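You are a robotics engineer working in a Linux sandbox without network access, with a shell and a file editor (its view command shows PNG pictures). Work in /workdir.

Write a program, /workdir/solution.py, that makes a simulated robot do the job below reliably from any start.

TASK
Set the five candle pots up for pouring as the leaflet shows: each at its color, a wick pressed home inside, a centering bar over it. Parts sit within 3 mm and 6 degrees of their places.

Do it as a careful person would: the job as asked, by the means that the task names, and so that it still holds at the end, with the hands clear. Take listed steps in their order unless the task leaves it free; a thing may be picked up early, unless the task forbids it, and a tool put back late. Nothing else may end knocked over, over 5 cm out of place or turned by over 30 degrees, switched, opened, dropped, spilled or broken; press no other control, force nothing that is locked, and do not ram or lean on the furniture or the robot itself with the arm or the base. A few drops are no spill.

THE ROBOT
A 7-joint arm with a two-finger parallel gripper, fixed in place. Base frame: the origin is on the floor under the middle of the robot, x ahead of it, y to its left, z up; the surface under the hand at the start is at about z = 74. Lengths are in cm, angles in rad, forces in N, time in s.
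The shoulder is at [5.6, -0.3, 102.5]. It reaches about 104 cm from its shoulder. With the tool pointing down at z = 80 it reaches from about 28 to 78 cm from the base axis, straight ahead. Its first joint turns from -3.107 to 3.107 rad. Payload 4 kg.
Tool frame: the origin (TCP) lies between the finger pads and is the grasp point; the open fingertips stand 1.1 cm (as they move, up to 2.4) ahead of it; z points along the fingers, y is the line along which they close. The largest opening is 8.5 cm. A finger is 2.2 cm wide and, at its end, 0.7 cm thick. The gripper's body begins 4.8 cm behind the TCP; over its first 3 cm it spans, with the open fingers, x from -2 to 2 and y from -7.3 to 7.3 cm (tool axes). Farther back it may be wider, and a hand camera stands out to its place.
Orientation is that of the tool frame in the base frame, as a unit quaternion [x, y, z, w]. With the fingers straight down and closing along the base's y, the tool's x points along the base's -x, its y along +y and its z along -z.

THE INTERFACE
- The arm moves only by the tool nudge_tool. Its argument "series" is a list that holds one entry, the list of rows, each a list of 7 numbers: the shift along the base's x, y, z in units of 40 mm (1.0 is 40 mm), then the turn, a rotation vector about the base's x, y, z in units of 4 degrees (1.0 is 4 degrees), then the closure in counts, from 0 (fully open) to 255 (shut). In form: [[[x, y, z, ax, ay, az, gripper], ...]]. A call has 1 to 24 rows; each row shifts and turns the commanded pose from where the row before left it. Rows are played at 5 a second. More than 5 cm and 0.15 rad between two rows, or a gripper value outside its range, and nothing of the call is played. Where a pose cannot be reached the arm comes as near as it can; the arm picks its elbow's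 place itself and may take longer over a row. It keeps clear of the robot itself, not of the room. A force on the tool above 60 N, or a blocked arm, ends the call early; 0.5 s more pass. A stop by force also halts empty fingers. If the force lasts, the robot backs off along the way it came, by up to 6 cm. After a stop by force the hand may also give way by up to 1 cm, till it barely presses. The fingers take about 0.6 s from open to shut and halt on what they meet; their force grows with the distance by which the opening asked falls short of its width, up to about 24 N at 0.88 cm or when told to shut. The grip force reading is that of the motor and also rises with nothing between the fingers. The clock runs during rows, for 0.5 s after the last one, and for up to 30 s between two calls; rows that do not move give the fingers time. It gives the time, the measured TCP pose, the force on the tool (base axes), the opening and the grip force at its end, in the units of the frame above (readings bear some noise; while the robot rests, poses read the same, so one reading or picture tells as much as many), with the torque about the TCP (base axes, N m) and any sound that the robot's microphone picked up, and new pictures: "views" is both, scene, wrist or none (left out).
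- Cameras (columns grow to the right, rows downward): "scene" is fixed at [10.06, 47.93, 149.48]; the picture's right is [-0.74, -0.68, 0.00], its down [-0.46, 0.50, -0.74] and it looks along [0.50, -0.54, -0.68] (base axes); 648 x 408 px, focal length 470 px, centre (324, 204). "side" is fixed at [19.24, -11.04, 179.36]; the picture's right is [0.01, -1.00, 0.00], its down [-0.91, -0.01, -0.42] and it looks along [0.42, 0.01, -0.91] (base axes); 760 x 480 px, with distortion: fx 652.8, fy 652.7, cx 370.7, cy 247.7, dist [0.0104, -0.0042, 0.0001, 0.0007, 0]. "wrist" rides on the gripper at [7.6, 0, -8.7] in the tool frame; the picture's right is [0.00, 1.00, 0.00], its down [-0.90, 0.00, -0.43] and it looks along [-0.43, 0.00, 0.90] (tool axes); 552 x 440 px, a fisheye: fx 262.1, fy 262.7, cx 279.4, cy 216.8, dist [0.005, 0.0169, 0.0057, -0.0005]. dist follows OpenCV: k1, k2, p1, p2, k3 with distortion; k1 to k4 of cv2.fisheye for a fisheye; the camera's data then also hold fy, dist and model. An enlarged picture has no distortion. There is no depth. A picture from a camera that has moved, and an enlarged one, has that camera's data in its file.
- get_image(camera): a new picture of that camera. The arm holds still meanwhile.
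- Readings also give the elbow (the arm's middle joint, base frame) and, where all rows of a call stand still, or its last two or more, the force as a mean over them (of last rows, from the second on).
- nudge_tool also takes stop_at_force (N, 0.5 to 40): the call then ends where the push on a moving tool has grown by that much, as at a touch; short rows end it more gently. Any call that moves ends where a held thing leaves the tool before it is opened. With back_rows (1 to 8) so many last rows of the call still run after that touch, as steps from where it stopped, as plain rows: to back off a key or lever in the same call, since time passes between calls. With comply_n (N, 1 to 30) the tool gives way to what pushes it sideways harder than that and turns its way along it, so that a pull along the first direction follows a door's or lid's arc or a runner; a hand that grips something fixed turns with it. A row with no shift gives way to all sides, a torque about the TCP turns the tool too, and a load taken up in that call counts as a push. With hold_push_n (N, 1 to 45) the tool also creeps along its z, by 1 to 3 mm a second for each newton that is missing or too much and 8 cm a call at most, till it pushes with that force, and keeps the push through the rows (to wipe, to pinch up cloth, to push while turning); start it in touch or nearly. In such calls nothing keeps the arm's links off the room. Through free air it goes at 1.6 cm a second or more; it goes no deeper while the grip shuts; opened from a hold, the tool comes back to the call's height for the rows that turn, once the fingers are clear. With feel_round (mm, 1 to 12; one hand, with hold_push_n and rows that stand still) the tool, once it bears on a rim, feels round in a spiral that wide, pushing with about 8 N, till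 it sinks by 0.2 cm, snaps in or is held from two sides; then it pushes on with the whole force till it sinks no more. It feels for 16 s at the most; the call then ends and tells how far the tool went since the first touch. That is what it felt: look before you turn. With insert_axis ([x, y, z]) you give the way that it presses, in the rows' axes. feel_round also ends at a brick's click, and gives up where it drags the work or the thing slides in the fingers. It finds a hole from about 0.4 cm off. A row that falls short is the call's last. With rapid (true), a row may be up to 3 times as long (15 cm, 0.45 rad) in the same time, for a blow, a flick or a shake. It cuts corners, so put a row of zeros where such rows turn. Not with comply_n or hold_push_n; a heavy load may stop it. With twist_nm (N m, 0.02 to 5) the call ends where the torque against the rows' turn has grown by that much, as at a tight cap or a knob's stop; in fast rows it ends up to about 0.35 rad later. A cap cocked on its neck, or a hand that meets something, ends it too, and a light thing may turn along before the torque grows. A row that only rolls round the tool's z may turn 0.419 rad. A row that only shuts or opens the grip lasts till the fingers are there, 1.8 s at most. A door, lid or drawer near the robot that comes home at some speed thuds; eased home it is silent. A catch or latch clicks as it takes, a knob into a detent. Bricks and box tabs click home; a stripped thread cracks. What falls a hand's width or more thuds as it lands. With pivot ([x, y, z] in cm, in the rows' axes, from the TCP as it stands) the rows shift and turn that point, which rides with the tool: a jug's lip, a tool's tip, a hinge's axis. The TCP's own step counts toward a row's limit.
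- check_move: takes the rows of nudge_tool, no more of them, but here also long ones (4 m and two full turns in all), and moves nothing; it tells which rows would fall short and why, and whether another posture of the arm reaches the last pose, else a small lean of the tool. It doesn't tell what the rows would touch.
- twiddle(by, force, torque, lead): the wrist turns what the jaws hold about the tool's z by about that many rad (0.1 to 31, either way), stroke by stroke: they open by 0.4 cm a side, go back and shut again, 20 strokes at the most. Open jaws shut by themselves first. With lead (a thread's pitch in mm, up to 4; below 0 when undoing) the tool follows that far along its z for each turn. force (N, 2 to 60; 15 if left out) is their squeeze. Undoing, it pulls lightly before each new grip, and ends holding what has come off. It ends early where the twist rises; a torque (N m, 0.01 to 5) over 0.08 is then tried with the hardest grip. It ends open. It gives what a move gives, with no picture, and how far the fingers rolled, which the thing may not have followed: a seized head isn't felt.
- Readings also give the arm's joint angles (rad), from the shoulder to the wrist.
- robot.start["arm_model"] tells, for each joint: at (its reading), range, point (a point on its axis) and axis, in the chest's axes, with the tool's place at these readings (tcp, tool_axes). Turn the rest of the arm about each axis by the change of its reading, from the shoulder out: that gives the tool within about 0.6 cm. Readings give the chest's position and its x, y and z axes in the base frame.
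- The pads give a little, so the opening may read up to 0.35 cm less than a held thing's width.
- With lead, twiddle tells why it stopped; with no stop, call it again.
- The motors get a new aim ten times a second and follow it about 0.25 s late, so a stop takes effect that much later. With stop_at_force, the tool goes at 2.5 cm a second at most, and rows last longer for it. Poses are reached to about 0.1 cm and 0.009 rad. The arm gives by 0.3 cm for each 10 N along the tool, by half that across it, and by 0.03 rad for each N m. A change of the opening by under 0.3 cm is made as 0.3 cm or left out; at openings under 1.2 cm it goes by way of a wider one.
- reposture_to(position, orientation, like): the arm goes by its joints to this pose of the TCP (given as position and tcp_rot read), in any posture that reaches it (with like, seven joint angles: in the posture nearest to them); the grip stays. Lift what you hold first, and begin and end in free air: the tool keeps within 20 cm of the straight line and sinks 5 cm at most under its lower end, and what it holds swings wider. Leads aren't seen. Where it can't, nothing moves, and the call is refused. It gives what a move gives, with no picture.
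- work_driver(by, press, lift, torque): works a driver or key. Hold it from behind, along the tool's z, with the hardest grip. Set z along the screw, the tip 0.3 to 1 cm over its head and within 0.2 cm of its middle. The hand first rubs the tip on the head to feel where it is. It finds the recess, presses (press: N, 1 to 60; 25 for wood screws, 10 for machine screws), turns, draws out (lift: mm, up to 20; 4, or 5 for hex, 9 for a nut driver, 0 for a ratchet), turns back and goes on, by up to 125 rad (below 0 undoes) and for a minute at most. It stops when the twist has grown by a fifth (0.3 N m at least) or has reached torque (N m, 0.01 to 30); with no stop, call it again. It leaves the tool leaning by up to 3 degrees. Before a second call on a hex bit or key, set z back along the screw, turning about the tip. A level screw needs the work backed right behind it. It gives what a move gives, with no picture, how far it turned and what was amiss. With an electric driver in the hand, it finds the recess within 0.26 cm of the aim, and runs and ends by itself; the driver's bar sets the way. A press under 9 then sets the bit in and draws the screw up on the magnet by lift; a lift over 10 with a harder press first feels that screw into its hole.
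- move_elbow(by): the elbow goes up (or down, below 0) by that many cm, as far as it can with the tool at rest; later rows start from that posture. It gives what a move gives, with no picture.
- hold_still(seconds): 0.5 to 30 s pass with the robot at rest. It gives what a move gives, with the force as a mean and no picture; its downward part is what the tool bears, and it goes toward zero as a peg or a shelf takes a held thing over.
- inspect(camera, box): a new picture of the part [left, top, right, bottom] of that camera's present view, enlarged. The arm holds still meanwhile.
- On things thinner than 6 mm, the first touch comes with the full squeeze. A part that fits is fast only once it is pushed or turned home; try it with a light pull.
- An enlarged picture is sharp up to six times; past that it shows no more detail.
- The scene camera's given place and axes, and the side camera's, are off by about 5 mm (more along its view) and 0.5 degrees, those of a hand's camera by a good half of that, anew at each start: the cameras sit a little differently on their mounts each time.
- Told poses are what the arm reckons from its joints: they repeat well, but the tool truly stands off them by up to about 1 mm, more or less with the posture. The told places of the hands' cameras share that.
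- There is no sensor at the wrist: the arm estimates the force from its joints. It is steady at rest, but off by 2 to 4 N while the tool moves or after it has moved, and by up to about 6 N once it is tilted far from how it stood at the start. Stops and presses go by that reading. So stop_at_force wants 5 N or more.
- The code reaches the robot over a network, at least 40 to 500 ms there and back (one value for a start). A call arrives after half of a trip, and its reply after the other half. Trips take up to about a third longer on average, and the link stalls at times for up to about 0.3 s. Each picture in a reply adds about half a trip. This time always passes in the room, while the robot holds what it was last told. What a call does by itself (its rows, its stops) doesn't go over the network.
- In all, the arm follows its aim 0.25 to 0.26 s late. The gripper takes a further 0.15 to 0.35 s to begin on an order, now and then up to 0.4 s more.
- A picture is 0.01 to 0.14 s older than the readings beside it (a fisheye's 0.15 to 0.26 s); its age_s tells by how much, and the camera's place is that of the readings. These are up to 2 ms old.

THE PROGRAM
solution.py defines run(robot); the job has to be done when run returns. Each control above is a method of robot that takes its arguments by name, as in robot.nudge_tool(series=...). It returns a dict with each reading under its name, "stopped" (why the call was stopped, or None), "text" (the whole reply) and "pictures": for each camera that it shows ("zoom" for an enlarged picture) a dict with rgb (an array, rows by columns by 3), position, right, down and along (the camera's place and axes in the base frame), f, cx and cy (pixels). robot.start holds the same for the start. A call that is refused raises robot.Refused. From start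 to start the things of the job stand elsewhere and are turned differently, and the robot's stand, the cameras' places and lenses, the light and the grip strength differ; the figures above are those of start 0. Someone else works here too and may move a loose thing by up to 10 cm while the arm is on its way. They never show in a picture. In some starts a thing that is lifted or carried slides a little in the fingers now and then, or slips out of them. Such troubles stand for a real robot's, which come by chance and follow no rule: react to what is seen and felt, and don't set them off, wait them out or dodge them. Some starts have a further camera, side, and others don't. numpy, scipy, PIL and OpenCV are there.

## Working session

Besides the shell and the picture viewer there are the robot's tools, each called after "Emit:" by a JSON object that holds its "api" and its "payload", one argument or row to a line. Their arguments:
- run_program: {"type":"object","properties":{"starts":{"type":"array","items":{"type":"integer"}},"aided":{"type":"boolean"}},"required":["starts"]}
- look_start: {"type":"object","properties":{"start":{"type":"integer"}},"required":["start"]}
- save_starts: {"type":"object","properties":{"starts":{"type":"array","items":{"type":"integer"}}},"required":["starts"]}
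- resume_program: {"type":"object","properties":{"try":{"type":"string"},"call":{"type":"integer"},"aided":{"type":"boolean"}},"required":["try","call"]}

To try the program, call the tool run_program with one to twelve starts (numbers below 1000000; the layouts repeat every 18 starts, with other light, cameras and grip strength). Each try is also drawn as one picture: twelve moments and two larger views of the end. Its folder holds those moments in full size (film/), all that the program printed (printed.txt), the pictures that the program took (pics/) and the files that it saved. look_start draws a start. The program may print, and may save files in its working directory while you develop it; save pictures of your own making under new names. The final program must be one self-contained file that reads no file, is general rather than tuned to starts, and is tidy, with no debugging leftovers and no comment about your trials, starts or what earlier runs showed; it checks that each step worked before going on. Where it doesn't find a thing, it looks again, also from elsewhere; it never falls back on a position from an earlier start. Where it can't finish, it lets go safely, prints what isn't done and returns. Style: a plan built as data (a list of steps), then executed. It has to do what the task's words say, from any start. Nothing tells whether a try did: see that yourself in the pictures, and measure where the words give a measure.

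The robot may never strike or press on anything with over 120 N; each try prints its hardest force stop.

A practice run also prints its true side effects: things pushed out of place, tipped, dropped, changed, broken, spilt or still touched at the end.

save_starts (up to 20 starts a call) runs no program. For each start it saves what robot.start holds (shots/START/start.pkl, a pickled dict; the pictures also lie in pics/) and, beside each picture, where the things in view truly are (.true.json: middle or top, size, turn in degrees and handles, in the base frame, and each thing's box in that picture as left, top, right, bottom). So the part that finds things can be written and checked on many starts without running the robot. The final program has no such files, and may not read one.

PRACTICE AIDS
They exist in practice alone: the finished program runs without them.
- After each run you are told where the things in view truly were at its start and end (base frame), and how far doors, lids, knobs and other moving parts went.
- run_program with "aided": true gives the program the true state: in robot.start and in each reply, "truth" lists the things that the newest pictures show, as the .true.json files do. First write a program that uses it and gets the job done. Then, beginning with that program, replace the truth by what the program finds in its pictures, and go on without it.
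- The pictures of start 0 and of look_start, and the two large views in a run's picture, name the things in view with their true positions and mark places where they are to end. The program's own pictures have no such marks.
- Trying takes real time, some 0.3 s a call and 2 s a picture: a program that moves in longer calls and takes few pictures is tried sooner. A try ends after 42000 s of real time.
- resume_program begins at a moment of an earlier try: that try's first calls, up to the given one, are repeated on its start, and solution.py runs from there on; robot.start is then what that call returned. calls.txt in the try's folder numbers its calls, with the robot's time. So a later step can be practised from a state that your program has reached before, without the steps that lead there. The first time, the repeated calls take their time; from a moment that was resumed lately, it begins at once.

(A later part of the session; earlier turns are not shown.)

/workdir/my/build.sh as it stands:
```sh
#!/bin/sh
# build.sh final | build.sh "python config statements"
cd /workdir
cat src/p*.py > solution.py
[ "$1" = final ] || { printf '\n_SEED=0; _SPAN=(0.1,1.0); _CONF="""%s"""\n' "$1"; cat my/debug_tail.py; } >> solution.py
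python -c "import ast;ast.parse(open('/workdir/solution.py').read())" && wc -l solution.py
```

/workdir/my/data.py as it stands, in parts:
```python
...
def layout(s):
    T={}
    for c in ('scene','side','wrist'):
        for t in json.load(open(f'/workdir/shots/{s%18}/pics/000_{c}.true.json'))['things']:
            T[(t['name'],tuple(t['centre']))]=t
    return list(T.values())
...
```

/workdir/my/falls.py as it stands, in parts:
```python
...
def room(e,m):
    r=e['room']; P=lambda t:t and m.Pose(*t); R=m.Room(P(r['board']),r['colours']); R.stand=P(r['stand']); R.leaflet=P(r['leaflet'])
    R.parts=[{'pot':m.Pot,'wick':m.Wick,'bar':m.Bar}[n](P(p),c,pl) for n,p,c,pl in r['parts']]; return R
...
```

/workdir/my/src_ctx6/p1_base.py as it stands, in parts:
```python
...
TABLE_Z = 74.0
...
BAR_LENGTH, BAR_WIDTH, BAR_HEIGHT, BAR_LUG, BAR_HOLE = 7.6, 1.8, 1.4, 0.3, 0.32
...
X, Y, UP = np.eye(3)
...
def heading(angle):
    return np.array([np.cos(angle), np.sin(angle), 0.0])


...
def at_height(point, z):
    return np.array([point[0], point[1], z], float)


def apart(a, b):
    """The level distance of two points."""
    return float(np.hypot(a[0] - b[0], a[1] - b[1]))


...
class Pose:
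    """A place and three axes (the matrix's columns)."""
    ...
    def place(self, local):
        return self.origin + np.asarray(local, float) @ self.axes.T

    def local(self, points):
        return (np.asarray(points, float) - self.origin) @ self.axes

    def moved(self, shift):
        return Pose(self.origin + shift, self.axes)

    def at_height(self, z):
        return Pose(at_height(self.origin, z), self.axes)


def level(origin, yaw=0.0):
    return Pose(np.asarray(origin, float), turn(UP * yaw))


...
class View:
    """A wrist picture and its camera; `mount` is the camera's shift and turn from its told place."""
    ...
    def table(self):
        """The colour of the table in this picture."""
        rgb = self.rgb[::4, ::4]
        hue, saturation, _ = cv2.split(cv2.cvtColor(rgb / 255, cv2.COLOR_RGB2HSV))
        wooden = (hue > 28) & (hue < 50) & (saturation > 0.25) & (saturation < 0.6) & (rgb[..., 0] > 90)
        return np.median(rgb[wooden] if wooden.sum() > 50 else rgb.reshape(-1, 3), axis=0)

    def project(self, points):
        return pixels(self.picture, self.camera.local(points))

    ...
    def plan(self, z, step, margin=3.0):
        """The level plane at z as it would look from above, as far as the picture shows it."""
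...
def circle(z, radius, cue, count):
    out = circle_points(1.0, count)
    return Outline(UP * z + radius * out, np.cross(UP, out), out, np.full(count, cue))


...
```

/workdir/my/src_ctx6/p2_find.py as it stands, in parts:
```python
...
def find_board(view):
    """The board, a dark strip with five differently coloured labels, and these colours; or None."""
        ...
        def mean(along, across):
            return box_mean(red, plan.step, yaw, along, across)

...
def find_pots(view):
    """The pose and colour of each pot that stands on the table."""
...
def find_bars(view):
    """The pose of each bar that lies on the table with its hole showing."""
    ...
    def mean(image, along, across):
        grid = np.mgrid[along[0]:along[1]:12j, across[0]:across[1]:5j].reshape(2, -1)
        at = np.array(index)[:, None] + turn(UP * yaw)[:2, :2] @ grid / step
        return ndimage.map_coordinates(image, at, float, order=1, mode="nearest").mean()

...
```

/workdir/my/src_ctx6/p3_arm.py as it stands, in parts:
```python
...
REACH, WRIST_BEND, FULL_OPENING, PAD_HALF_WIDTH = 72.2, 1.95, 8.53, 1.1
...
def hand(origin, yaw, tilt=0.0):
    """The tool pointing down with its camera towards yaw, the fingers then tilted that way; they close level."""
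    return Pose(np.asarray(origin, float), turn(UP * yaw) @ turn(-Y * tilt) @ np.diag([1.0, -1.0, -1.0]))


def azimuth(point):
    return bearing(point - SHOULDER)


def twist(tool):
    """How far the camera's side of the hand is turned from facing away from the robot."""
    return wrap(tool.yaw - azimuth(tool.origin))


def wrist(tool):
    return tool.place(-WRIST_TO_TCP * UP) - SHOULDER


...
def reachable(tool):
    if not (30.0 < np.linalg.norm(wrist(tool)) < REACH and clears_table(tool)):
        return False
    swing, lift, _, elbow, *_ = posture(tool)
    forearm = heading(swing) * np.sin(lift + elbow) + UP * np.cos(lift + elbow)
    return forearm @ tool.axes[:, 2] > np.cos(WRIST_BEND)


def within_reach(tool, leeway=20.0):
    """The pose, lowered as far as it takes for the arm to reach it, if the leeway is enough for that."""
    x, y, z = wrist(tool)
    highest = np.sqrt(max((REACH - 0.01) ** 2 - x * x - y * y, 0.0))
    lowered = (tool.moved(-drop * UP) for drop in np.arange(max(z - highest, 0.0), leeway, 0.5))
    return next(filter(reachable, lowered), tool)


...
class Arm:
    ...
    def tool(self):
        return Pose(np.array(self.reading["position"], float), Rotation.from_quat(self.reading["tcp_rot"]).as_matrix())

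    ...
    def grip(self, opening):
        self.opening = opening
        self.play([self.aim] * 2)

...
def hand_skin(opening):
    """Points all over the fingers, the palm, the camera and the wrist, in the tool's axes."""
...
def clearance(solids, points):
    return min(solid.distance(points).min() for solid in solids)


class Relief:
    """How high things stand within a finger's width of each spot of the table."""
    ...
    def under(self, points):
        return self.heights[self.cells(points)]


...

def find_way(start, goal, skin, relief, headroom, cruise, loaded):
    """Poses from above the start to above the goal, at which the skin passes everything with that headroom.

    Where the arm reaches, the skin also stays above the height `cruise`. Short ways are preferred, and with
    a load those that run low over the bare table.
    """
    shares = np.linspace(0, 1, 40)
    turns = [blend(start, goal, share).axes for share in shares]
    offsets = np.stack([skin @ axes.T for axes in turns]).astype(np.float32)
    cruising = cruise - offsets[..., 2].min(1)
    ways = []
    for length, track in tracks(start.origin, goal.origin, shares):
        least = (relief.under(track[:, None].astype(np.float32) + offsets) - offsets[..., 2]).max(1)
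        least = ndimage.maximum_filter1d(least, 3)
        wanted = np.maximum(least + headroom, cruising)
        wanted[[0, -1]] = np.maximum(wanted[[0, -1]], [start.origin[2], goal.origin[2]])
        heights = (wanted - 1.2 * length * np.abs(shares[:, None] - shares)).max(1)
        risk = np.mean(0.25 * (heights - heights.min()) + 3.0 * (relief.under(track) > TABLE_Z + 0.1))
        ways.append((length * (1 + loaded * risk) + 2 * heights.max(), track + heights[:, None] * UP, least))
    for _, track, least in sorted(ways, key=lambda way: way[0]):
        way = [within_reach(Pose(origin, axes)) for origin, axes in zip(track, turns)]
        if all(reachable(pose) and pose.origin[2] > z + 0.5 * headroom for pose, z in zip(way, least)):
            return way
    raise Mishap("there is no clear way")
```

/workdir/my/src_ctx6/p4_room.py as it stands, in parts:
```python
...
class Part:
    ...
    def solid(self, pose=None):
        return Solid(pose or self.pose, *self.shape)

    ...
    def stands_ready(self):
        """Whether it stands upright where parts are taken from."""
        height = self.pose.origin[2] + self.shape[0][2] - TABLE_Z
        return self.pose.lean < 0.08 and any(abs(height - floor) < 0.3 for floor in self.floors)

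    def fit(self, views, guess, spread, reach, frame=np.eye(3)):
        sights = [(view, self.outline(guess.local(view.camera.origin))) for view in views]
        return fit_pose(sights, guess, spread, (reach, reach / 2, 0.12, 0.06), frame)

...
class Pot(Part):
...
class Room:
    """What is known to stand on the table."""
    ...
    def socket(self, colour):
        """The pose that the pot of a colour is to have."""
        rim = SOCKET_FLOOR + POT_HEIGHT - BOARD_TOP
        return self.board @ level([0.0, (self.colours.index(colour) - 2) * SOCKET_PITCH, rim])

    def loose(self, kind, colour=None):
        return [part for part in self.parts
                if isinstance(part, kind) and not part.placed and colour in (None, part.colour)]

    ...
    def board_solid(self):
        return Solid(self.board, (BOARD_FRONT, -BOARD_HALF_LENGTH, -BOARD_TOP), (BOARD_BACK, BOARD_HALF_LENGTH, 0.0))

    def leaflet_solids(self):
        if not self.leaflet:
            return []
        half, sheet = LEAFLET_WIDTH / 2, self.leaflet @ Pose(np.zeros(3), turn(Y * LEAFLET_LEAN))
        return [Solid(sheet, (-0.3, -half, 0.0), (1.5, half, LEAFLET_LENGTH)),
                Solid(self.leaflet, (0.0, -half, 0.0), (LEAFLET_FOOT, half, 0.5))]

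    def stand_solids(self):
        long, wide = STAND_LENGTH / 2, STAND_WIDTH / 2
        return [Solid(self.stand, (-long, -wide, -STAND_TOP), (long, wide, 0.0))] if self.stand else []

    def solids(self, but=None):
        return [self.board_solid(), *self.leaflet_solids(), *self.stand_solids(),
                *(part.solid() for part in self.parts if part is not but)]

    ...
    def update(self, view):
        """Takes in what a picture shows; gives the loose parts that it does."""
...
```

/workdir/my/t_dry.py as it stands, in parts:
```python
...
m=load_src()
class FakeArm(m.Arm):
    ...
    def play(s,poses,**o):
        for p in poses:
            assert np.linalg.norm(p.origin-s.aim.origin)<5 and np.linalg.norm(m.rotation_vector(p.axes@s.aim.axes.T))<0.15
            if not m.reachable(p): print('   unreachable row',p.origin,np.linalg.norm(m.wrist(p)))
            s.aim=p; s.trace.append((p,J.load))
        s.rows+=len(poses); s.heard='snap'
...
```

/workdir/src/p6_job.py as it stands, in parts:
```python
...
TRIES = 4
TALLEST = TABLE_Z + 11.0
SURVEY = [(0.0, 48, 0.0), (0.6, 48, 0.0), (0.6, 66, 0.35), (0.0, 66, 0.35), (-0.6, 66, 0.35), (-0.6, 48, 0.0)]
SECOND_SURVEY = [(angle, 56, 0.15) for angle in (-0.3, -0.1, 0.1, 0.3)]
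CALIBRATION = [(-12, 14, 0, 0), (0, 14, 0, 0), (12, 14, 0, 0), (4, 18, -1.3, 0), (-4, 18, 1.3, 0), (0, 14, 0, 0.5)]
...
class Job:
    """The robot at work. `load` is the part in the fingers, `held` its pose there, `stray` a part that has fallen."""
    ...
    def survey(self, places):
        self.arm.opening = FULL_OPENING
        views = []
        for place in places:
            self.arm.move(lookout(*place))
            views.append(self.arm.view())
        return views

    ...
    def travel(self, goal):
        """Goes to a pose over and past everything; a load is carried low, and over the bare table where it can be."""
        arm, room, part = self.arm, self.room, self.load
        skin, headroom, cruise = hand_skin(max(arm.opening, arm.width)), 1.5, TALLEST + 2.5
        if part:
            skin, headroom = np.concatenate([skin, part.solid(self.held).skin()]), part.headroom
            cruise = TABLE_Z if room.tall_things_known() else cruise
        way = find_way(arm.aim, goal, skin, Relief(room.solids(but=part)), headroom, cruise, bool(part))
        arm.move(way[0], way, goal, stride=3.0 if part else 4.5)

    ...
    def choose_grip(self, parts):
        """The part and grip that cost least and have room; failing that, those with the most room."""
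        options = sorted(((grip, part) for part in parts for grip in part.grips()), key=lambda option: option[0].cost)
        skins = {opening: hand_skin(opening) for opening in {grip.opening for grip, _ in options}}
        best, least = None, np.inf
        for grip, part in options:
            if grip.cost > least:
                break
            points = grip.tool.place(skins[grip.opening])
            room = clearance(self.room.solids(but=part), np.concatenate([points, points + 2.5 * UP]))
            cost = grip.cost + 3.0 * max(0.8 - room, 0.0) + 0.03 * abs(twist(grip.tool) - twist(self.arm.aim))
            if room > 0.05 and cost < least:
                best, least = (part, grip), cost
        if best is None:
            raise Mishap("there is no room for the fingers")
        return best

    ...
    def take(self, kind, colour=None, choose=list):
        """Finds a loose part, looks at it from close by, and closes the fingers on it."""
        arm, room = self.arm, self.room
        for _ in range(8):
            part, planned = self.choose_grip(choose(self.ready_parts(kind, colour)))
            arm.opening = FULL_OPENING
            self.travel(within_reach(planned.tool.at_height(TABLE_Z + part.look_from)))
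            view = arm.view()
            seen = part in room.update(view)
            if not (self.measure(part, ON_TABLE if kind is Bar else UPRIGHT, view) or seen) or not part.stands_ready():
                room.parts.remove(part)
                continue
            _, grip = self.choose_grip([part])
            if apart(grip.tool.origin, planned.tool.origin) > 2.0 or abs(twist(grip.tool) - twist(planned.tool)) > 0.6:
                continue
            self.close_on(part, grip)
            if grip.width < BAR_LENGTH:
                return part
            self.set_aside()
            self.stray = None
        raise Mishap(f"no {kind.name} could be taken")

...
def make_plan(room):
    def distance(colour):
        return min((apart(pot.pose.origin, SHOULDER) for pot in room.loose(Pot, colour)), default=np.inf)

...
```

```bash
cd /workdir/my && cat > t_far.py <<'E'
# rebuild the room of a clean run from its saved wrist pictures, then try to plan for a far pot
from t_dry import *
import t_dry
def pics(run):
    for f in sorted(glob.glob(f'/workdir/runs/{run}/pics/*_wrist.json'))[1:]:
        p=json.load(open(f)); p['rgb']=cv2.imread(f[:-4]+'png')[...,::-1]; yield f[-14:-11],p
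if __name__=='__main__':
    P=list(pics('023_start42')); V=[(n,m.View(p,np.zeros(6))) for n,p in P[:12]]
    b,c=next(filter(None,(m.find_board(v) for _,v in V))); R=m.Room(b,c)
    for n,v in V:
        R.update(v); print(n,[p.pose.origin for p in R.loose(m.Pot,'cream')],R.leaflet and (R.leaflet.origin,round(R.leaflet.yaw,2)))
    R.parts=[p for p in R.parts if not isinstance(p,m.Pot) or p.colour=='cream']
    J=t_dry.J=m.Job.__new__(m.Job); J.arm=FakeArm(); J.room=R; J.load=J.stray=None
    pot,g=J.choose_grip(R.loose(m.Pot,'cream'))
    print(g.cost,g.tool.origin,np.pi-g.tool.lean,m.twist(g.tool),g.opening)
    goal=m.within_reach(g.tool.at_height(87)); print(goal.origin,m.reachable(goal))
    skin=m.hand_skin(8.53); rel=m.Relief(R.solids()); pts=goal.place(skin)
    print('under',(rel.under(pts)-pts[:,2]).max(),'clear',m.clearance(R.solids(),pts),[round(s.distance(pts).min(),1) for s in R.solids()][:4])
    k=(rel.under(pts)-pts[:,2]).argmax(); print(skin[k],pts[k])
    try: J.travel(goal)
    except m.Mishap as e: print(e)
E
python t_far.py
```

```text
004 [] None
006 [] None
009 [array([82.2 , 18.48, 80.2 ])] None
011 [array([81.91, 18.49, 80.2 ])] (array([ 81.71, -11.31,  74.  ]), 0.16)
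014 [array([81.91, 18.49, 80.2 ])] (array([ 81.71, -11.31,  74.  ]), 0.16)
016 [array([81.91, 18.49, 80.2 ])] (array([ 81.71, -11.31,  74.  ]), 0.16)
036 [array([81.91, 18.49, 80.2 ])] (array([ 81.71, -11.31,  74.  ]), 0.16)
054 [array([81.91, 18.49, 80.2 ])] (array([ 81.71, -11.31,  74.  ]), 0.16)
073 [array([81.91, 18.49, 80.2 ])] (array([ 81.71, -11.31,  74.  ]), 0.16)
092 [array([82.08, 18.51, 80.2 ])] (array([ 81.71, -11.31,  74.  ]), 0.16)
107 [array([88.29, 18.56, 80.2 ])] (array([ 81.71, -11.31,  74.  ]), 0.16)
123 [array([88.29, 18.56, 80.2 ])] (array([ 81.59, -10.72,  74.  ]), 0.16)
0.7250117635426192 [88.27  18.566 78.93 ] 0.6000000000000001 -0.5001176354261916 7.2
[88.27  18.566 87.   ] True
under 6.488428357809269 clear 1.1661166623523194 [np.float64(21.5), np.float64(1.2), np.float64(11.3), np.float64(17.4)]
[1.1   5.015 1.052] [88.337 13.331 86.753]
```

View /workdir/runs/023_start42/pics/107_wrist.png

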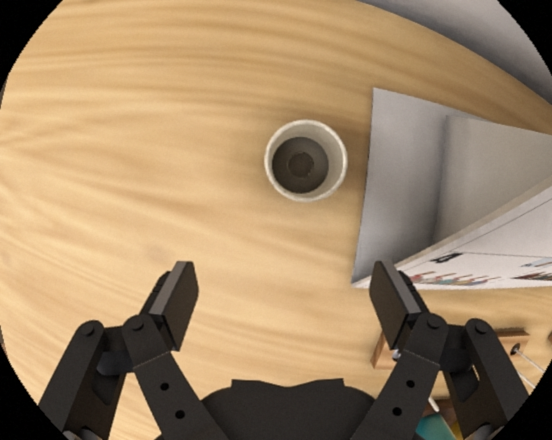

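```bash
cd /workdir/my && cat > t_tmp.py <<'E'
from t_far import *
P=dict(pics('023_start42'))
for n in ('107','123'):
    v=m.View(P[n],np.zeros(6)); print(n,v.camera.origin,P[n].get('age_s'))
    for x in (88.3,89.8):
        g=m.level([x,18.7,80.2]); pot=m.Pot(g,'cream'); p,b=pot.fit([v],g,m.UPRIGHT,0.4); print('  ',x,v.project(g.origin),p.origin,b.mean())
import itertools
for n,p in P.items():
    v=m.View(p,np.zeros(6)); r=[q.origin for q,c in m.find_pots(v) if c=='cream']
    if r: print(n,r)
E
python t_tmp.py; ls /workdir/runs/023_start42/film; sed -n 84,86p /workdir/runs/023_start42/calls.txt
```

```text
107 [86.69 19.96 97.6 ] 0.213
   88.3 [303.79  161.192] [88.397 18.537 80.2  ] 0.90625
   89.8 [309.225 139.661] [88.699 18.487 80.2  ] 0.3333333333333333
123 [ 80.39 -19.72  98.01] 0.213
   88.3 [-35.72  177.164] [87.374 17.307 80.2  ] 0.056962025316455694
   89.8 [-39.818 166.175] [89.8 18.7 80.2] 0.0
009 [array([82.2 , 18.48, 80.2 ])]
011 [array([81.91, 18.49, 80.2 ])]
092 [array([82.08, 18.51, 80.2 ])]
107 [array([88.29, 18.56, 80.2 ])]
00_0s.png
01_29s.png
02_67s.png
03_94s.png
04_123s.png
05_159s.png
06_200s.png
07_256s.png
08_329s.png
09_412s.png
10_515s.png
11_623s.png
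84 185.7 s nudge_tool
85 185.9 s get_image
86 188.5 s nudge_tool
```

```bash
cd /workdir/my && python - <<'E'
import cv2,json,numpy as np
d='/workdir/runs/023_start42/'
c=json.load(open(d+'pics/000_scene.json'))
A=np.array([c['right'],c['down'],c['along']])
ims=[]
for f in ('05_159s','06_200s','07_256s','11_623s'):
    im=cv2.imread(d+'film/'+f+'.png'); s=im.shape[1]/648
    big=cv2.resize(im,None,fx=4/s,fy=4/s,interpolation=cv2.INTER_CUBIC)
    for x,col in ((82,(255,0,0)),(88.4,(0,255,0)),(89.8,(0,0,255))):
        l=A@(np.array([x,18.7,74])-c['position']); u=(c['cx']+c['f']*l[0]/l[2])*4; v=(c['cy']+c['f']*l[1]/l[2])*4
        cv2.circle(big,(int(u),int(v)),3,col,-1)
    ims.append(big[int(v)-220:int(v)+140,int(u)-150:int(u)+170])
cv2.imwrite('a.png',np.hstack(ims))
E
```

```text
(no output)
```

View /workdir/my/a.png

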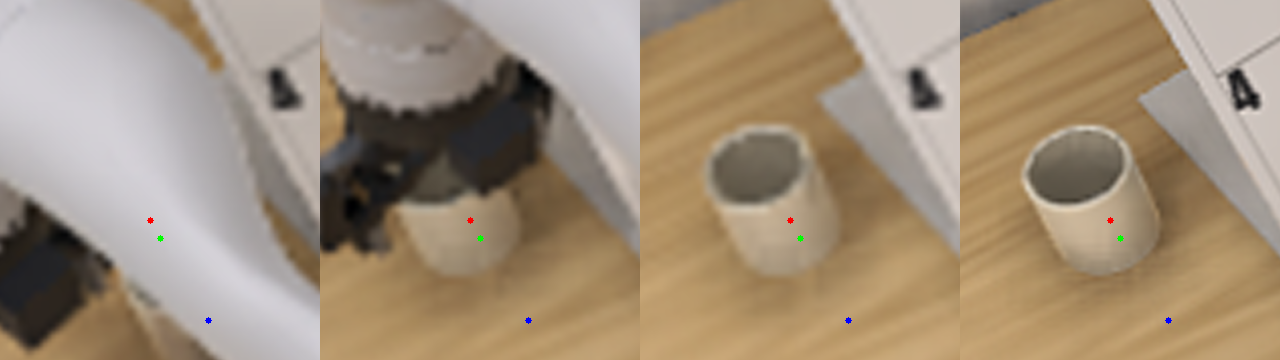

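```bash
cd /workdir/my && cat > t_tmp.py <<'E'
from t_far import *
P=list(pics('023_start39'))
for n,p in P[-24:]:
    v=m.View(p,np.zeros(6)); r=[(*q.origin[:2].round(1).tolist(),int(np.degrees(q.yaw))) for q in m.find_bars(v)]
    print(n,v.camera.origin.round(0),r)
E
python t_tmp.py
```

```text
009 [ 64.  40. 116.] []
012 [ 76.   0. 116.] [(74.4, -32.5, 75)]
014 [ 64. -39. 116.] [(51.9, -42.7, 91), (70.9, -49.6, 105), (62.4, -40.8, 71), (74.2, -32.3, 72)]
017 [ 52. -31. 114.] [(42.5, -37.8, 49), (51.9, -42.5, 90)]
038 [48. 13. 96.] []
058 [53.  0. 96.] []
074 [76. 25. 96.] []
089 [79. 15. 96.] []
103 [83.  6. 96.] []
121 [ 78. -26.  98.] [(74.4, -32.5, 71), (62.6, -40.9, 71), (71.1, -49.7, 104)]
137 [ 78. -20.  98.] [(74.4, -32.4, 71), (62.6, -40.9, 70)]
153 [ 79. -15.  98.] [(74.4, -32.4, 71)]
171 [80. -9. 98.] [(74.4, -32.4, 71)]
188 [81. -3. 97.] [(74.5, -32.5, 72)]
204 [ 52. -50.  93.] [(51.9, -42.5, 91), (62.4, -40.7, 48), (70.8, -49.4, 104)]
221 [ 38. -43.  94.] [(42.6, -37.6, 49)]
230 [ 39. -52. 102.] [(47.2, -40.0, 52), (62.2, -40.7, 71)]
232 [ 53. -48.  99.] [(62.4, -40.8, 71), (47.2, -40.1, 53)]
235 [ 57. -34. 102.] [(62.4, -40.7, 70), (74.2, -32.3, 59), (47.2, -40.1, 53)]
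244 [ 43. -46.  94.] [(47.3, -39.9, 52)]
260 [ 67. -34.  94.] [(62.7, -40.9, 71), (71.2, -49.7, 126)]
273 [ 73. -53.  96.] [(71.0, -49.7, 104)]
288 [ 80. -34.  95.] [(74.3, -32.6, 71)]
300 [ 48. -26.  94.] [(43.6, -31.6, 50)]
```

```bash
cd /workdir/my && cat > t_moved.py <<'E'
# dry run of one step whose part is moved by up to 10 cm on the way.  usage: t_moved.py SEED N [kind] [out]
from t_dry import *
import t_dry,os,collections,copy
K={'pot':m.Pot,'wick':m.Wick,'bar':m.Bar}
def rooms():
    if not os.path.exists('rooms.pkl'):
        out=[]
        for s in range(18):
            L=survey(18+s); views=[m.View(e['pic'] if isinstance(e,dict) else e[1],np.zeros(6)) for e in L]
            b,c=next(filter(None,map(m.find_board,views))); r=m.Room(b,c)
            for v in views: r.update(v)
            T=layout(s); real=lambda p:p.name!='bar' or any('bar' in t['name'] and m.apart(t['centre'],p.pose.origin)<1.5 for t in T)
            P=lambda p:(p.origin,p.axes)
            out.append(dict(board=P(b),colours=c,stand=P(r.stand),leaflet=P(r.leaflet),parts=[(p.name,P(p.pose),p.colour) for p in r.parts if real(p)]))
        pickle.dump(out,open('rooms.pkl','wb'))
    return pickle.load(open('rooms.pkl','rb'))
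def build(d):
    r=m.Room(m.Pose(*d['board']),d['colours']); r.stand=m.Pose(*d['stand']); r.leaflet=m.Pose(*d['leaflet'])
    r.parts=[K[n](m.Pose(*p),c) for n,p,c in d['parts']]; return r
def put(r,kind,colour,part):
    t=r.socket(colour)
    part.pose={m.Pot:t,m.Wick:t.moved((m.POT_FLOOR+m.TAB_TOP-m.POT_HEIGHT)*m.UP),m.Bar:t.moved(1.1*m.UP)}[kind]; part.colour=colour; part.placed=True
class Checked(FakeArm):
    def play(s,poses,**o):
        J=t_dry.J
        for p in poses:
            if not m.reachable(p): s.bad.append('unreachable')
            w=max(s.opening,s.width); pts=p.place(m.hand_skin(round(w,1)))
            so=[x for x in J.room.solids(but=J.load or J.stray) if x.low[2]>-0.2 and x.high[2]>20 or not(x.round and x.high[0]<2 and m.apart(x.pose.origin,p.origin)<4) and not(m.apart(x.pose.origin,p.origin)<1.5)]
            s.least=min(s.least,m.clearance(so,pts)); s.leaf=min(s.leaf,m.clearance(J.room.leaflet_solids(),pts))
            s.aim=p; s.trace.append((p,J.load))
        s.heard='snap'
def trial(seed,kind,outward=False,verbose=False):
    rng=np.random.default_rng(seed); s=int(rng.integers(18)); r=build(R[s]); plan=m.make_plan(r)
    k=int(rng.integers(5))+{'pot':0,'wick':5,'bar':10}[kind]
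    J=t_dry.J=m.Job.__new__(m.Job); J.arm=a=Checked(); a.bad=[]; a.least=a.leaf=9; J.room=r; J.load=J.stray=None; J.checked=set()
    for st in plan[:k]:
        c=r.loose(st.kind,st.colour if st.kind is m.Pot else None)
        put(r,st.kind,st.colour,min(c,key=lambda w:r.board.local(w.pose.origin)[1] if st.kind is m.Wick else m.apart(w.pose.origin,m.SHOULDER)))
    if k: a.aim=m.hand(r.socket(plan[k-1].colour).origin+8*m.UP,r.board.yaw)
    st=plan[k]; state={}
    def update(view):
        if not state:
            part=min(r.loose(st.kind),key=lambda p:m.apart(p.pose.origin,a.aim.origin))
            for _ in range(200):
                d=m.heading(rng.uniform(-1.3,1.3)+m.azimuth(part.pose.origin) if outward else rng.uniform(0,6.3))*rng.uniform(4,10)
                if st.kind is m.Wick:
                    sk=r.stand_solids()[0].skin()+d; ws=r.loose(m.Wick)
                    if m.clearance([r.board_solid(),*r.leaflet_solids(),*(p.solid() for p in r.parts if p not in ws)],sk)>1.0:
                        r.stand=r.stand.moved(d)
                        for w in ws: w.pose=w.pose.moved(d)
                        break
                elif m.clearance(r.solids(but=part),part.solid().skin()+d)>1.5 and (part.pose.origin+d)[0]>36:
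                    part.pose=part.pose.moved(d); break
            state['at']=part.pose.origin.round(1); state['yaw']=int(np.degrees(part.pose.yaw)); state['gap']=round(m.clearance(r.solids(but=part),part.solid().skin()),1)
        return list(r.parts)
    r.update=update; J.measure=lambda *x:True; J.check_load=lambda:None
    co=J.close_on
    def close_on(p,g): a.w=g.width; state['tilt']=round(np.pi-g.tool.lean,2); co(p,g)
    J.close_on=close_on
    try: st.action(J,st.colour); res='ok'
    except m.Mishap as e:
        res=str(e)+(' (loaded)' if J.load else '')
        if verbose: raise
    if res=='ok' and a.bad: res='unreachable row'
    if res=='ok' and (a.least<0.0 or a.leaf<0.6): res='close'
    return res,(seed,s,state,round(a.least,1),round(a.leaf,1))
R=rooms()
import functools; m.hand_skin=functools.cache(m.hand_skin)
if __name__=='__main__':
    for kind in sys.argv[3].split(','):
        c=collections.Counter(); t=time.process_time()
        for seed in range(int(sys.argv[1]),int(sys.argv[1])+int(sys.argv[2])):
            res,info=trial(seed,kind,len(sys.argv)>4); c[res]+=1
            if res!='ok' and c[res]<7: print('  ',res,str(info).replace('np.float64','').replace('array',''))
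        print(kind,dict(c),'%.0fs'%(time.process_time()-t))
E
python t_moved.py 0 1 pot; (timeout 550 python t_moved.py 0 200 pot out > a.txt 2>&1 & timeout 550 python t_moved.py 0 120 bar,wick out > b.txt 2>&1; wait); cat a.txt b.txt
```

```text
pot {'ok': 1} 1s
   there is no clear way (loaded) (51, 6, {'at': ([87.8, 16.7, 80.2]), 'yaw': 0, 'gap': (1.9), 'tilt': 0.95}, (-0.1), (-0.1))
   there is no clear way (101, 5, {'at': ([89.9, 30.8, 80.2]), 'yaw': 0, 'gap': (6.0)}, (3.1), (3.1))
   there is no clear way (117, 2, {'at': ([89.1, 29.9, 80.2]), 'yaw': 0, 'gap': (7.4)}, (5.4), (5.4))
   there is no room for the fingers (120, 5, {'at': ([85.2, 26.8, 80.2]), 'yaw': 0, 'gap': (2.0)}, (3.1), (3.1))
pot {'ok': 196, 'there is no clear way (loaded)': 1, 'there is no clear way': 2, 'there is no room for the fingers': 1} 101s
   close (13, 16, {'at': ([ 78.4, -53.6,  75.4]), 'yaw': 5, 'gap': (14.8), 'tilt': 0.95}, (-0.2), 9)
   close (66, 16, {'at': ([ 74. , -56.4,  75.4]), 'yaw': 5, 'gap': (17.7), 'tilt': 0.95}, (-0.2), 9)
bar {'ok': 118, 'close': 2} 69s
wick {'ok': 120} 57s
```

```bash
cd /workdir/my && cat > t_tmp.py <<'E'
from t_moved import *
fw=m.find_way
def spy(start,goal,skin,relief,*a):
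    try: return fw(start,goal,skin,relief,*a)
    except m.Mishap:
        R=t_dry.J.room
        for n,p in (('start',start),('goal',goal)):
            pts=p.place(skin); print('  ',n,p.origin,'tilt %.2f tw %.2f'%(np.pi-p.lean,m.twist(p)),'reach',m.reachable(p),'%.1f'%np.linalg.norm(m.wrist(p)),'under %.1f'%(relief.under(pts)-pts[:,2]).max(),'clear %.1f'%m.clearance(R.solids(but=t_dry.J.load),pts))
        raise
m.find_way=spy
for s in (51,101,117,120):
    print(trial(s,'pot',True)); print('  ',[(p.colour,p.pose.origin.round(0)) for p in t_dry.J.room.loose(m.Pot)],t_dry.J.room.leaflet.origin)
E
python t_tmp.py
```

```text
   start [87.747 16.721 78.921] tilt 0.95 tw -0.75 reach True 67.5 under 18.4 clear 1.2
   goal [60.02   0.161 83.021] tilt 0.95 tw -0.01 reach False 28.9 under -0.9 clear 1.4
('there is no clear way (loaded)', (51, 6, {'at': array([87.8, 16.7, 80.2]), 'yaw': 0, 'gap': np.float64(1.9), 'tilt': 0.95}, np.float64(-0.1), np.float64(-0.1)))
   [('cream', array([88., 17., 80.]))] [ 82.04 -10.23  74.  ]
   start [81.208 30.605 87.   ] tilt 0.35 tw 0.00 reach True 71.9 under -4.6 clear 3.3
   goal [89.905 30.79  87.   ] tilt 0.65 tw -0.25 reach True 72.0 under 5.8 clear 0.9
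('there is no clear way', (101, 5, {'at': array([89.9, 30.8, 80.2]), 'yaw': 0, 'gap': np.float64(6.0)}, np.float64(3.1), np.float64(3.1)))
   [('red', array([90., 31., 80.]))] [78.42  1.01 74.  ]
   start [82.355 33.384 87.   ] tilt 0.45 tw 0.00 reach True 71.0 under -6.0 clear 6.0
   goal [89.123 29.88  87.   ] tilt 0.60 tw 0.00 reach True 71.6 under 3.9 clear 1.8
('there is no clear way', (117, 2, {'at': array([89.1, 29.9, 80.2]), 'yaw': 0, 'gap': np.float64(7.4)}, np.float64(5.4), np.float64(5.4)))
   [('red', array([89., 30., 80.]))] [80.37 -2.61 74.  ]
('there is no room for the fingers', (120, 5, {'at': array([85.2, 26.8, 80.2]), 'yaw': 0, 'gap': np.float64(2.0)}, np.float64(3.1), np.float64(3.1)))
   [('red', array([85., 27., 80.]))] [78.42  1.01 74.  ]
```

```bash
cd /workdir && python - <<'E'
def sub(path,old,new):
    s=open(path).read(); assert s.count(old)==1,(path,old,s.count(old)); open(path,'w').write(s.replace(old,new))
f='src/p3_arm.py'
sub(f,'''def find_way(start, goal, skin, relief, headroom, cruise, loaded):
    """Poses from above the start to above the goal, at which the skin passes everything with that headroom.

    Where the arm reaches, the skin also stays above the height `cruise`. Short ways are preferred, and with
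    a load those that run low over the bare table.
    """
    shares = np.linspace(0, 1, 40)
''','''def find_way(start, goal, skin, solids, headroom, cruise, loaded):
    """Poses from above the start to above the goal, at which the skin passes over everything with that headroom.

    The skin also stays above the height `cruise`. Where the arm cannot reach so high, the way has to lead
    past things instead. Short ways are preferred, and with a load those that run low over the bare table.
    """
    def passes(pose, z, margin):
        points = pose.place(skin)
        return reachable(pose) and (pose.origin[2] > z + 0.5 * headroom
                                    or min(clearance(solids, points), points[:, 2].min() - TABLE_Z) > margin)

    relief, shares = Relief(solids), np.linspace(0, 1, 40)
''')
sub(f,'''    for _, track, least in sorted(ways, key=lambda way: way[0]):
        way = [within_reach(Pose(origin, axes)) for origin, axes in zip(track, turns)]
        if all(reachable(pose) and pose.origin[2] > z + 0.5 * headroom for pose, z in zip(way, least)):
            return way
''','''    for margin, (_, track, least) in itertools.product((2.0, 1.0, 0.4), sorted(ways, key=lambda way: way[0])):
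        way = [within_reach(Pose(origin, axes)) for origin, axes in zip(track, turns)]
        if all(passes(pose, z, margin) for pose, z in zip(way, least)):
            return way
''')
f='src/p6_job.py'
sub(f,"skin, Relief(room.solids(but=part)), headroom","skin, room.solids(but=part), headroom")
sub(f,'''        skins = {opening: hand_skin(opening) for opening in {grip.opening for grip, _ in options}}
''','''        skins = {opening: hand_skin(opening) for opening in {FULL_OPENING, *(grip.opening for grip, _ in options)}}
''')
sub(f,'''            points = grip.tool.place(skins[grip.opening])
            room = clearance(self.room.solids(but=part), np.concatenate([points, points + 2.5 * UP]))
''','''            points = grip.tool.place(skins[grip.opening])
            above = grip.tool.place(skins[FULL_OPENING]) if part.stands_ready() else points
            column = np.concatenate([points, points + 2.5 * UP, above + part.lift * UP])
            room = clearance(self.room.solids(but=part), column)
''')
sub(f,'''            if grip.width < BAR_LENGTH:
                return part
''','''            if grip.width < BAR_LENGTH and np.pi - grip.tool.lean < STEEPEST:
                return part
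''')
sub(f,'''        """Finds a loose part, looks at it from close by, and closes the fingers on it."""
''','''        """Finds a loose part, looks at it from close by, and closes the fingers on it.

        A part that can only be had in a grip that is no good for placing it is first brought nearer.
        """
''')
sub(f,'''TALLEST = TABLE_Z + 11.0
''','''TALLEST = TABLE_Z + 11.0
STEEPEST = 0.72
''')
E
cd my; (timeout 570 python t_moved.py 0 400 pot out > a.txt 2>&1 & timeout 570 python t_moved.py 0 250 bar,wick out > b.txt 2>&1; wait); cat a.txt b.txt
```

```text
   there is no room for the fingers (51, 6, {'at': ([87.8, 16.7, 80.2]), 'yaw': 0, 'gap': (1.9)}, (2.9), (2.9))
   there is no room for the fingers (120, 5, {'at': ([85.2, 26.8, 80.2]), 'yaw': 0, 'gap': (2.0)}, (3.1), (3.1))
   close (219, 2, {'at': ([81.1, 25.7, 80.2]), 'yaw': 0, 'gap': (2.3), 'tilt': 0.35}, (0.5), (0.5))
pot {'ok': 397, 'there is no room for the fingers': 2, 'close': 1} 209s
   unreachable row (93, 17, {'at': ([ 79.9, -51.9,  75.4]), 'yaw': 172, 'gap': (24.7), 'tilt': 0.0}, (2.7), 9)
   there is no room for the fingers (166, 16, {'at': ([ 69.7, -63.6,  75.4]), 'yaw': 5, 'gap': (19.9)}, (2.7), 9)
   unreachable row (176, 4, {'at': ([ 68. , -58.7,  75.4]), 'yaw': 91, 'gap': (30.7), 'tilt': 0.0}, (2.7), 9)
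   there is no room for the fingers (197, 16, {'at': ([ 78.5, -55.2,  75.4]), 'yaw': 5, 'gap': (16.4)}, (2.7), 9)
   there is no room for the fingers (208, 16, {'at': ([ 74.8, -56.7,  75.4]), 'yaw': 5, 'gap': (17.9)}, (2.7), 9)
   there is no room for the fingers (226, 16, {'at': ([ 79.2, -57.3,  75.4]), 'yaw': 5, 'gap': (14.5)}, (2.7), 9)
bar {'ok': 244, 'unreachable row': 2, 'there is no room for the fingers': 4} 144s
wick {'ok': 250} 115s
```

```bash
cd /workdir/my && (timeout 570 python t_moved.py 1000 200 pot,bar,wick > a.txt 2>&1 & (timeout 200 python t_dry.py 0 1 2 3 4 5 6 7 8 9 10 11 12 13 14 15 16 17 | cut -d' ' -f1-8 | tr '\n' ';'; echo; timeout 350 python t_near.py 0 20) > b.txt 2>&1; wait); cat a.txt b.txt
```

```text
pot {'ok': 200} 93s
   close (1028, 10, {'at': ([ 62.2, -39.2,  75.4]), 'yaw': -179, 'gap': (3.1), 'tilt': 0.0}, (-0.2), 9)
   there is no room for the fingers (1031, 16, {'at': ([ 77.3, -57.7,  75.4]), 'yaw': 5, 'gap': (14.7)}, (2.7), 9)
   unreachable row (1171, 16, {'at': ([ 63.3, -60.5,  75.4]), 'yaw': 5, 'gap': (17.6), 'tilt': 0.0}, (2.7), 9)
bar {'ok': 197, 'close': 1, 'there is no room for the fingers': 1, 'unreachable row': 1} 113s
wick {'ok': 200} 94s

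bar 0 front {'ok': 20} []
bar 0 behind {'ok': 19, 'no room for the fingers': 1} [(66.8, -82)]
   unreachable row [ 44.19  -32.167  75.009] 69.24723346940611
   unreachable row [ 44.19  -32.167  74.863] 69.25422546230527
   unreachable row [ 44.19  -32.167  74.717] 69.2615238088465
   unreachable row [ 44.19  -32.167  74.571] 69.26912841219554
   unreachable row [ 44.19  -32.167  74.425] 69.27703917149813
   unreachable row [ 44.19  -32.167  74.28 ] 69.28525598188668
   unreachable row [ 44.19  -32.167  74.134] 69.29377873448716
   unreachable row [ 44.19  -32.167  74.134] 69.29377873448716
   unreachable row [ 44.19  -32.167  74.134] 69.29377873448716
   unreachable row [ 44.19  -32.167  74.726] 69.26105131561422
bar 1.6 front {'ok': 18, 'no room for the fingers': 2} [(52.4, -70), (53.1, -86)]
bar 1.6 behind {'ok': 15, 'no room for the fingers': 5} [(64.7, 84), (65.5, -73), (64.6, 86), (67.4, -81), (64.5, -86)]
   unreachable row [ 51.61  -17.558  84.308] 29.89146271124539
   unreachable row [ 51.068 -17.558  82.408] 29.873277696989035
   unreachable row [ 43.683 -17.558  76.848] 33.592143192933825
   unreachable row [ 43.683 -17.558  76.701] 33.65053115418026
   unreachable row [ 43.683 -17.558  76.554] 33.70945793325064
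   unreachable row [ 43.683 -17.558  76.554] 33.70945793325064
   unreachable row [ 43.683 -17.558  76.554] 33.70945793325064
   unreachable row [ 44.261 -22.507  77.448] 63.574628369506506
   unreachable row [ 44.261 -22.507  77.302] 63.58602180872347
   unreachable row [ 44.261 -22.507  77.155] 63.59775240627065
   unreachable row [ 44.261 -22.507  77.008] 63.609819975617
   unreachable row [ 44.261 -22.507  77.008] 63.609819975617
   unreachable row [ 44.261 -22.507  77.008] 63.609819975617
   unreachable row [44.075 -9.703 76.848] 42.67991776963212
   unreachable row [44.075 -9.703 76.701] 42.72588844584096
   unreachable row [44.075 -9.703 76.554] 42.77231406741496
   unreachable row [44.075 -9.703 76.554] 42.77231406741496
   unreachable row [44.075 -9.703 76.554] 42.77231406741496
   unreachable row [ 43.685 -17.557  77.353] 33.983806000287196
   unreachable row [ 43.685 -17.557  77.206] 34.04552816092995
   unreachable row [ 43.685 -17.557  77.06 ] 34.10777110541591
   unreachable row [ 43.685 -17.557  76.913] 34.17053198786153
   unreachable row [ 43.685 -17.557  76.766] 34.233807959657995
   unreachable row [ 43.685 -17.557  76.619] 34.29759616992524
   unreachable row [ 43.685 -17.557  76.472] 34.361893765958975
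   unreachable row [ 43.685 -17.557  76.472] 34.361893765958975
   unreachable row [ 43.685 -17.557  76.472] 34.361893765958975
   unreachable row [ 43.685 -17.557  77.065] 34.10560427355363
   unreachable row [44.855 -5.851 77.353] 43.19691445394785
   unreachable row [44.855 -5.851 77.206] 43.24548919636829
   unreachable row [44.855 -5.851 77.06 ] 43.294507710054596
   unreachable row [44.855 -5.851 76.913] 43.34396848939885
   unreachable row [44.855 -5.851 76.766] 43.393870022104224
   unreachable row [44.855 -5.851 76.619] 43.4442107893768
   unreachable row [44.855 -5.851 76.472] 43.49498926611643
   unreachable row [44.855 -5.851 76.472] 43.49498926611643
   unreachable row [44.855 -5.851 76.472] 43.49498926611643
   unreachable row [44.855 -5.851 77.065] 43.292800682570444
wick 1.7 front {'ok': 19, 'no room for the fingers': 1} [(52.4, 3)]
wick 1.7 behind {'no clear way': 1, 'ok': 13, 'no room for the fingers': 6} [(66.6, 18), (65.4, -5), (66.9, -2), (64.8, 1), (65.1, 3), (65.3, 0)]
```

```bash
cd /workdir/my && (timeout 500 python t_dry.py 0 1 2 3 4 5 6 7 8 > a.txt 2>&1 & timeout 500 python t_dry.py 9 10 11 12 13 14 15 16 17 > b.txt 2>&1; wait); cat a.txt b.txt | tr '\n' ';'; cd /workdir && sh my/build.sh final && awk 'length>120 {print FNR": "length}' solution.py
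```

```text
0 [5, 5, 5] rows 1430 cpu 4;1 [5, 5, 5] rows 1329 cpu 4;2 [5, 5, 5] rows 1439 cpu 5;3 [5, 5, 5] rows 1406 cpu 4;4 [5, 5, 5] rows 1376 cpu 4;5 [5, 5, 5] rows 1355 cpu 4;6 [5, 5, 5] rows 1439 cpu 4;7 [5, 5, 6] rows 1413 cpu 5;8 [5, 5, 6] rows 1413 cpu 5;9 [5, 5, 5] rows 1358 cpu 4;10 [5, 5, 5] rows 1334 cpu 4;11 [5, 5, 5] rows 1353 cpu 4;12 [5, 5, 5] rows 1363 cpu 4;13 [5, 5, 5] rows 1335 cpu 4;14 [5, 5, 5] rows 1410 cpu 4;15 [5, 5, 5] rows 1319 cpu 4;16 [5, 5, 5] rows 1449 cpu 4;17 [5, 5, 8] rows 1346 cpu 5;1687 solution.py
```

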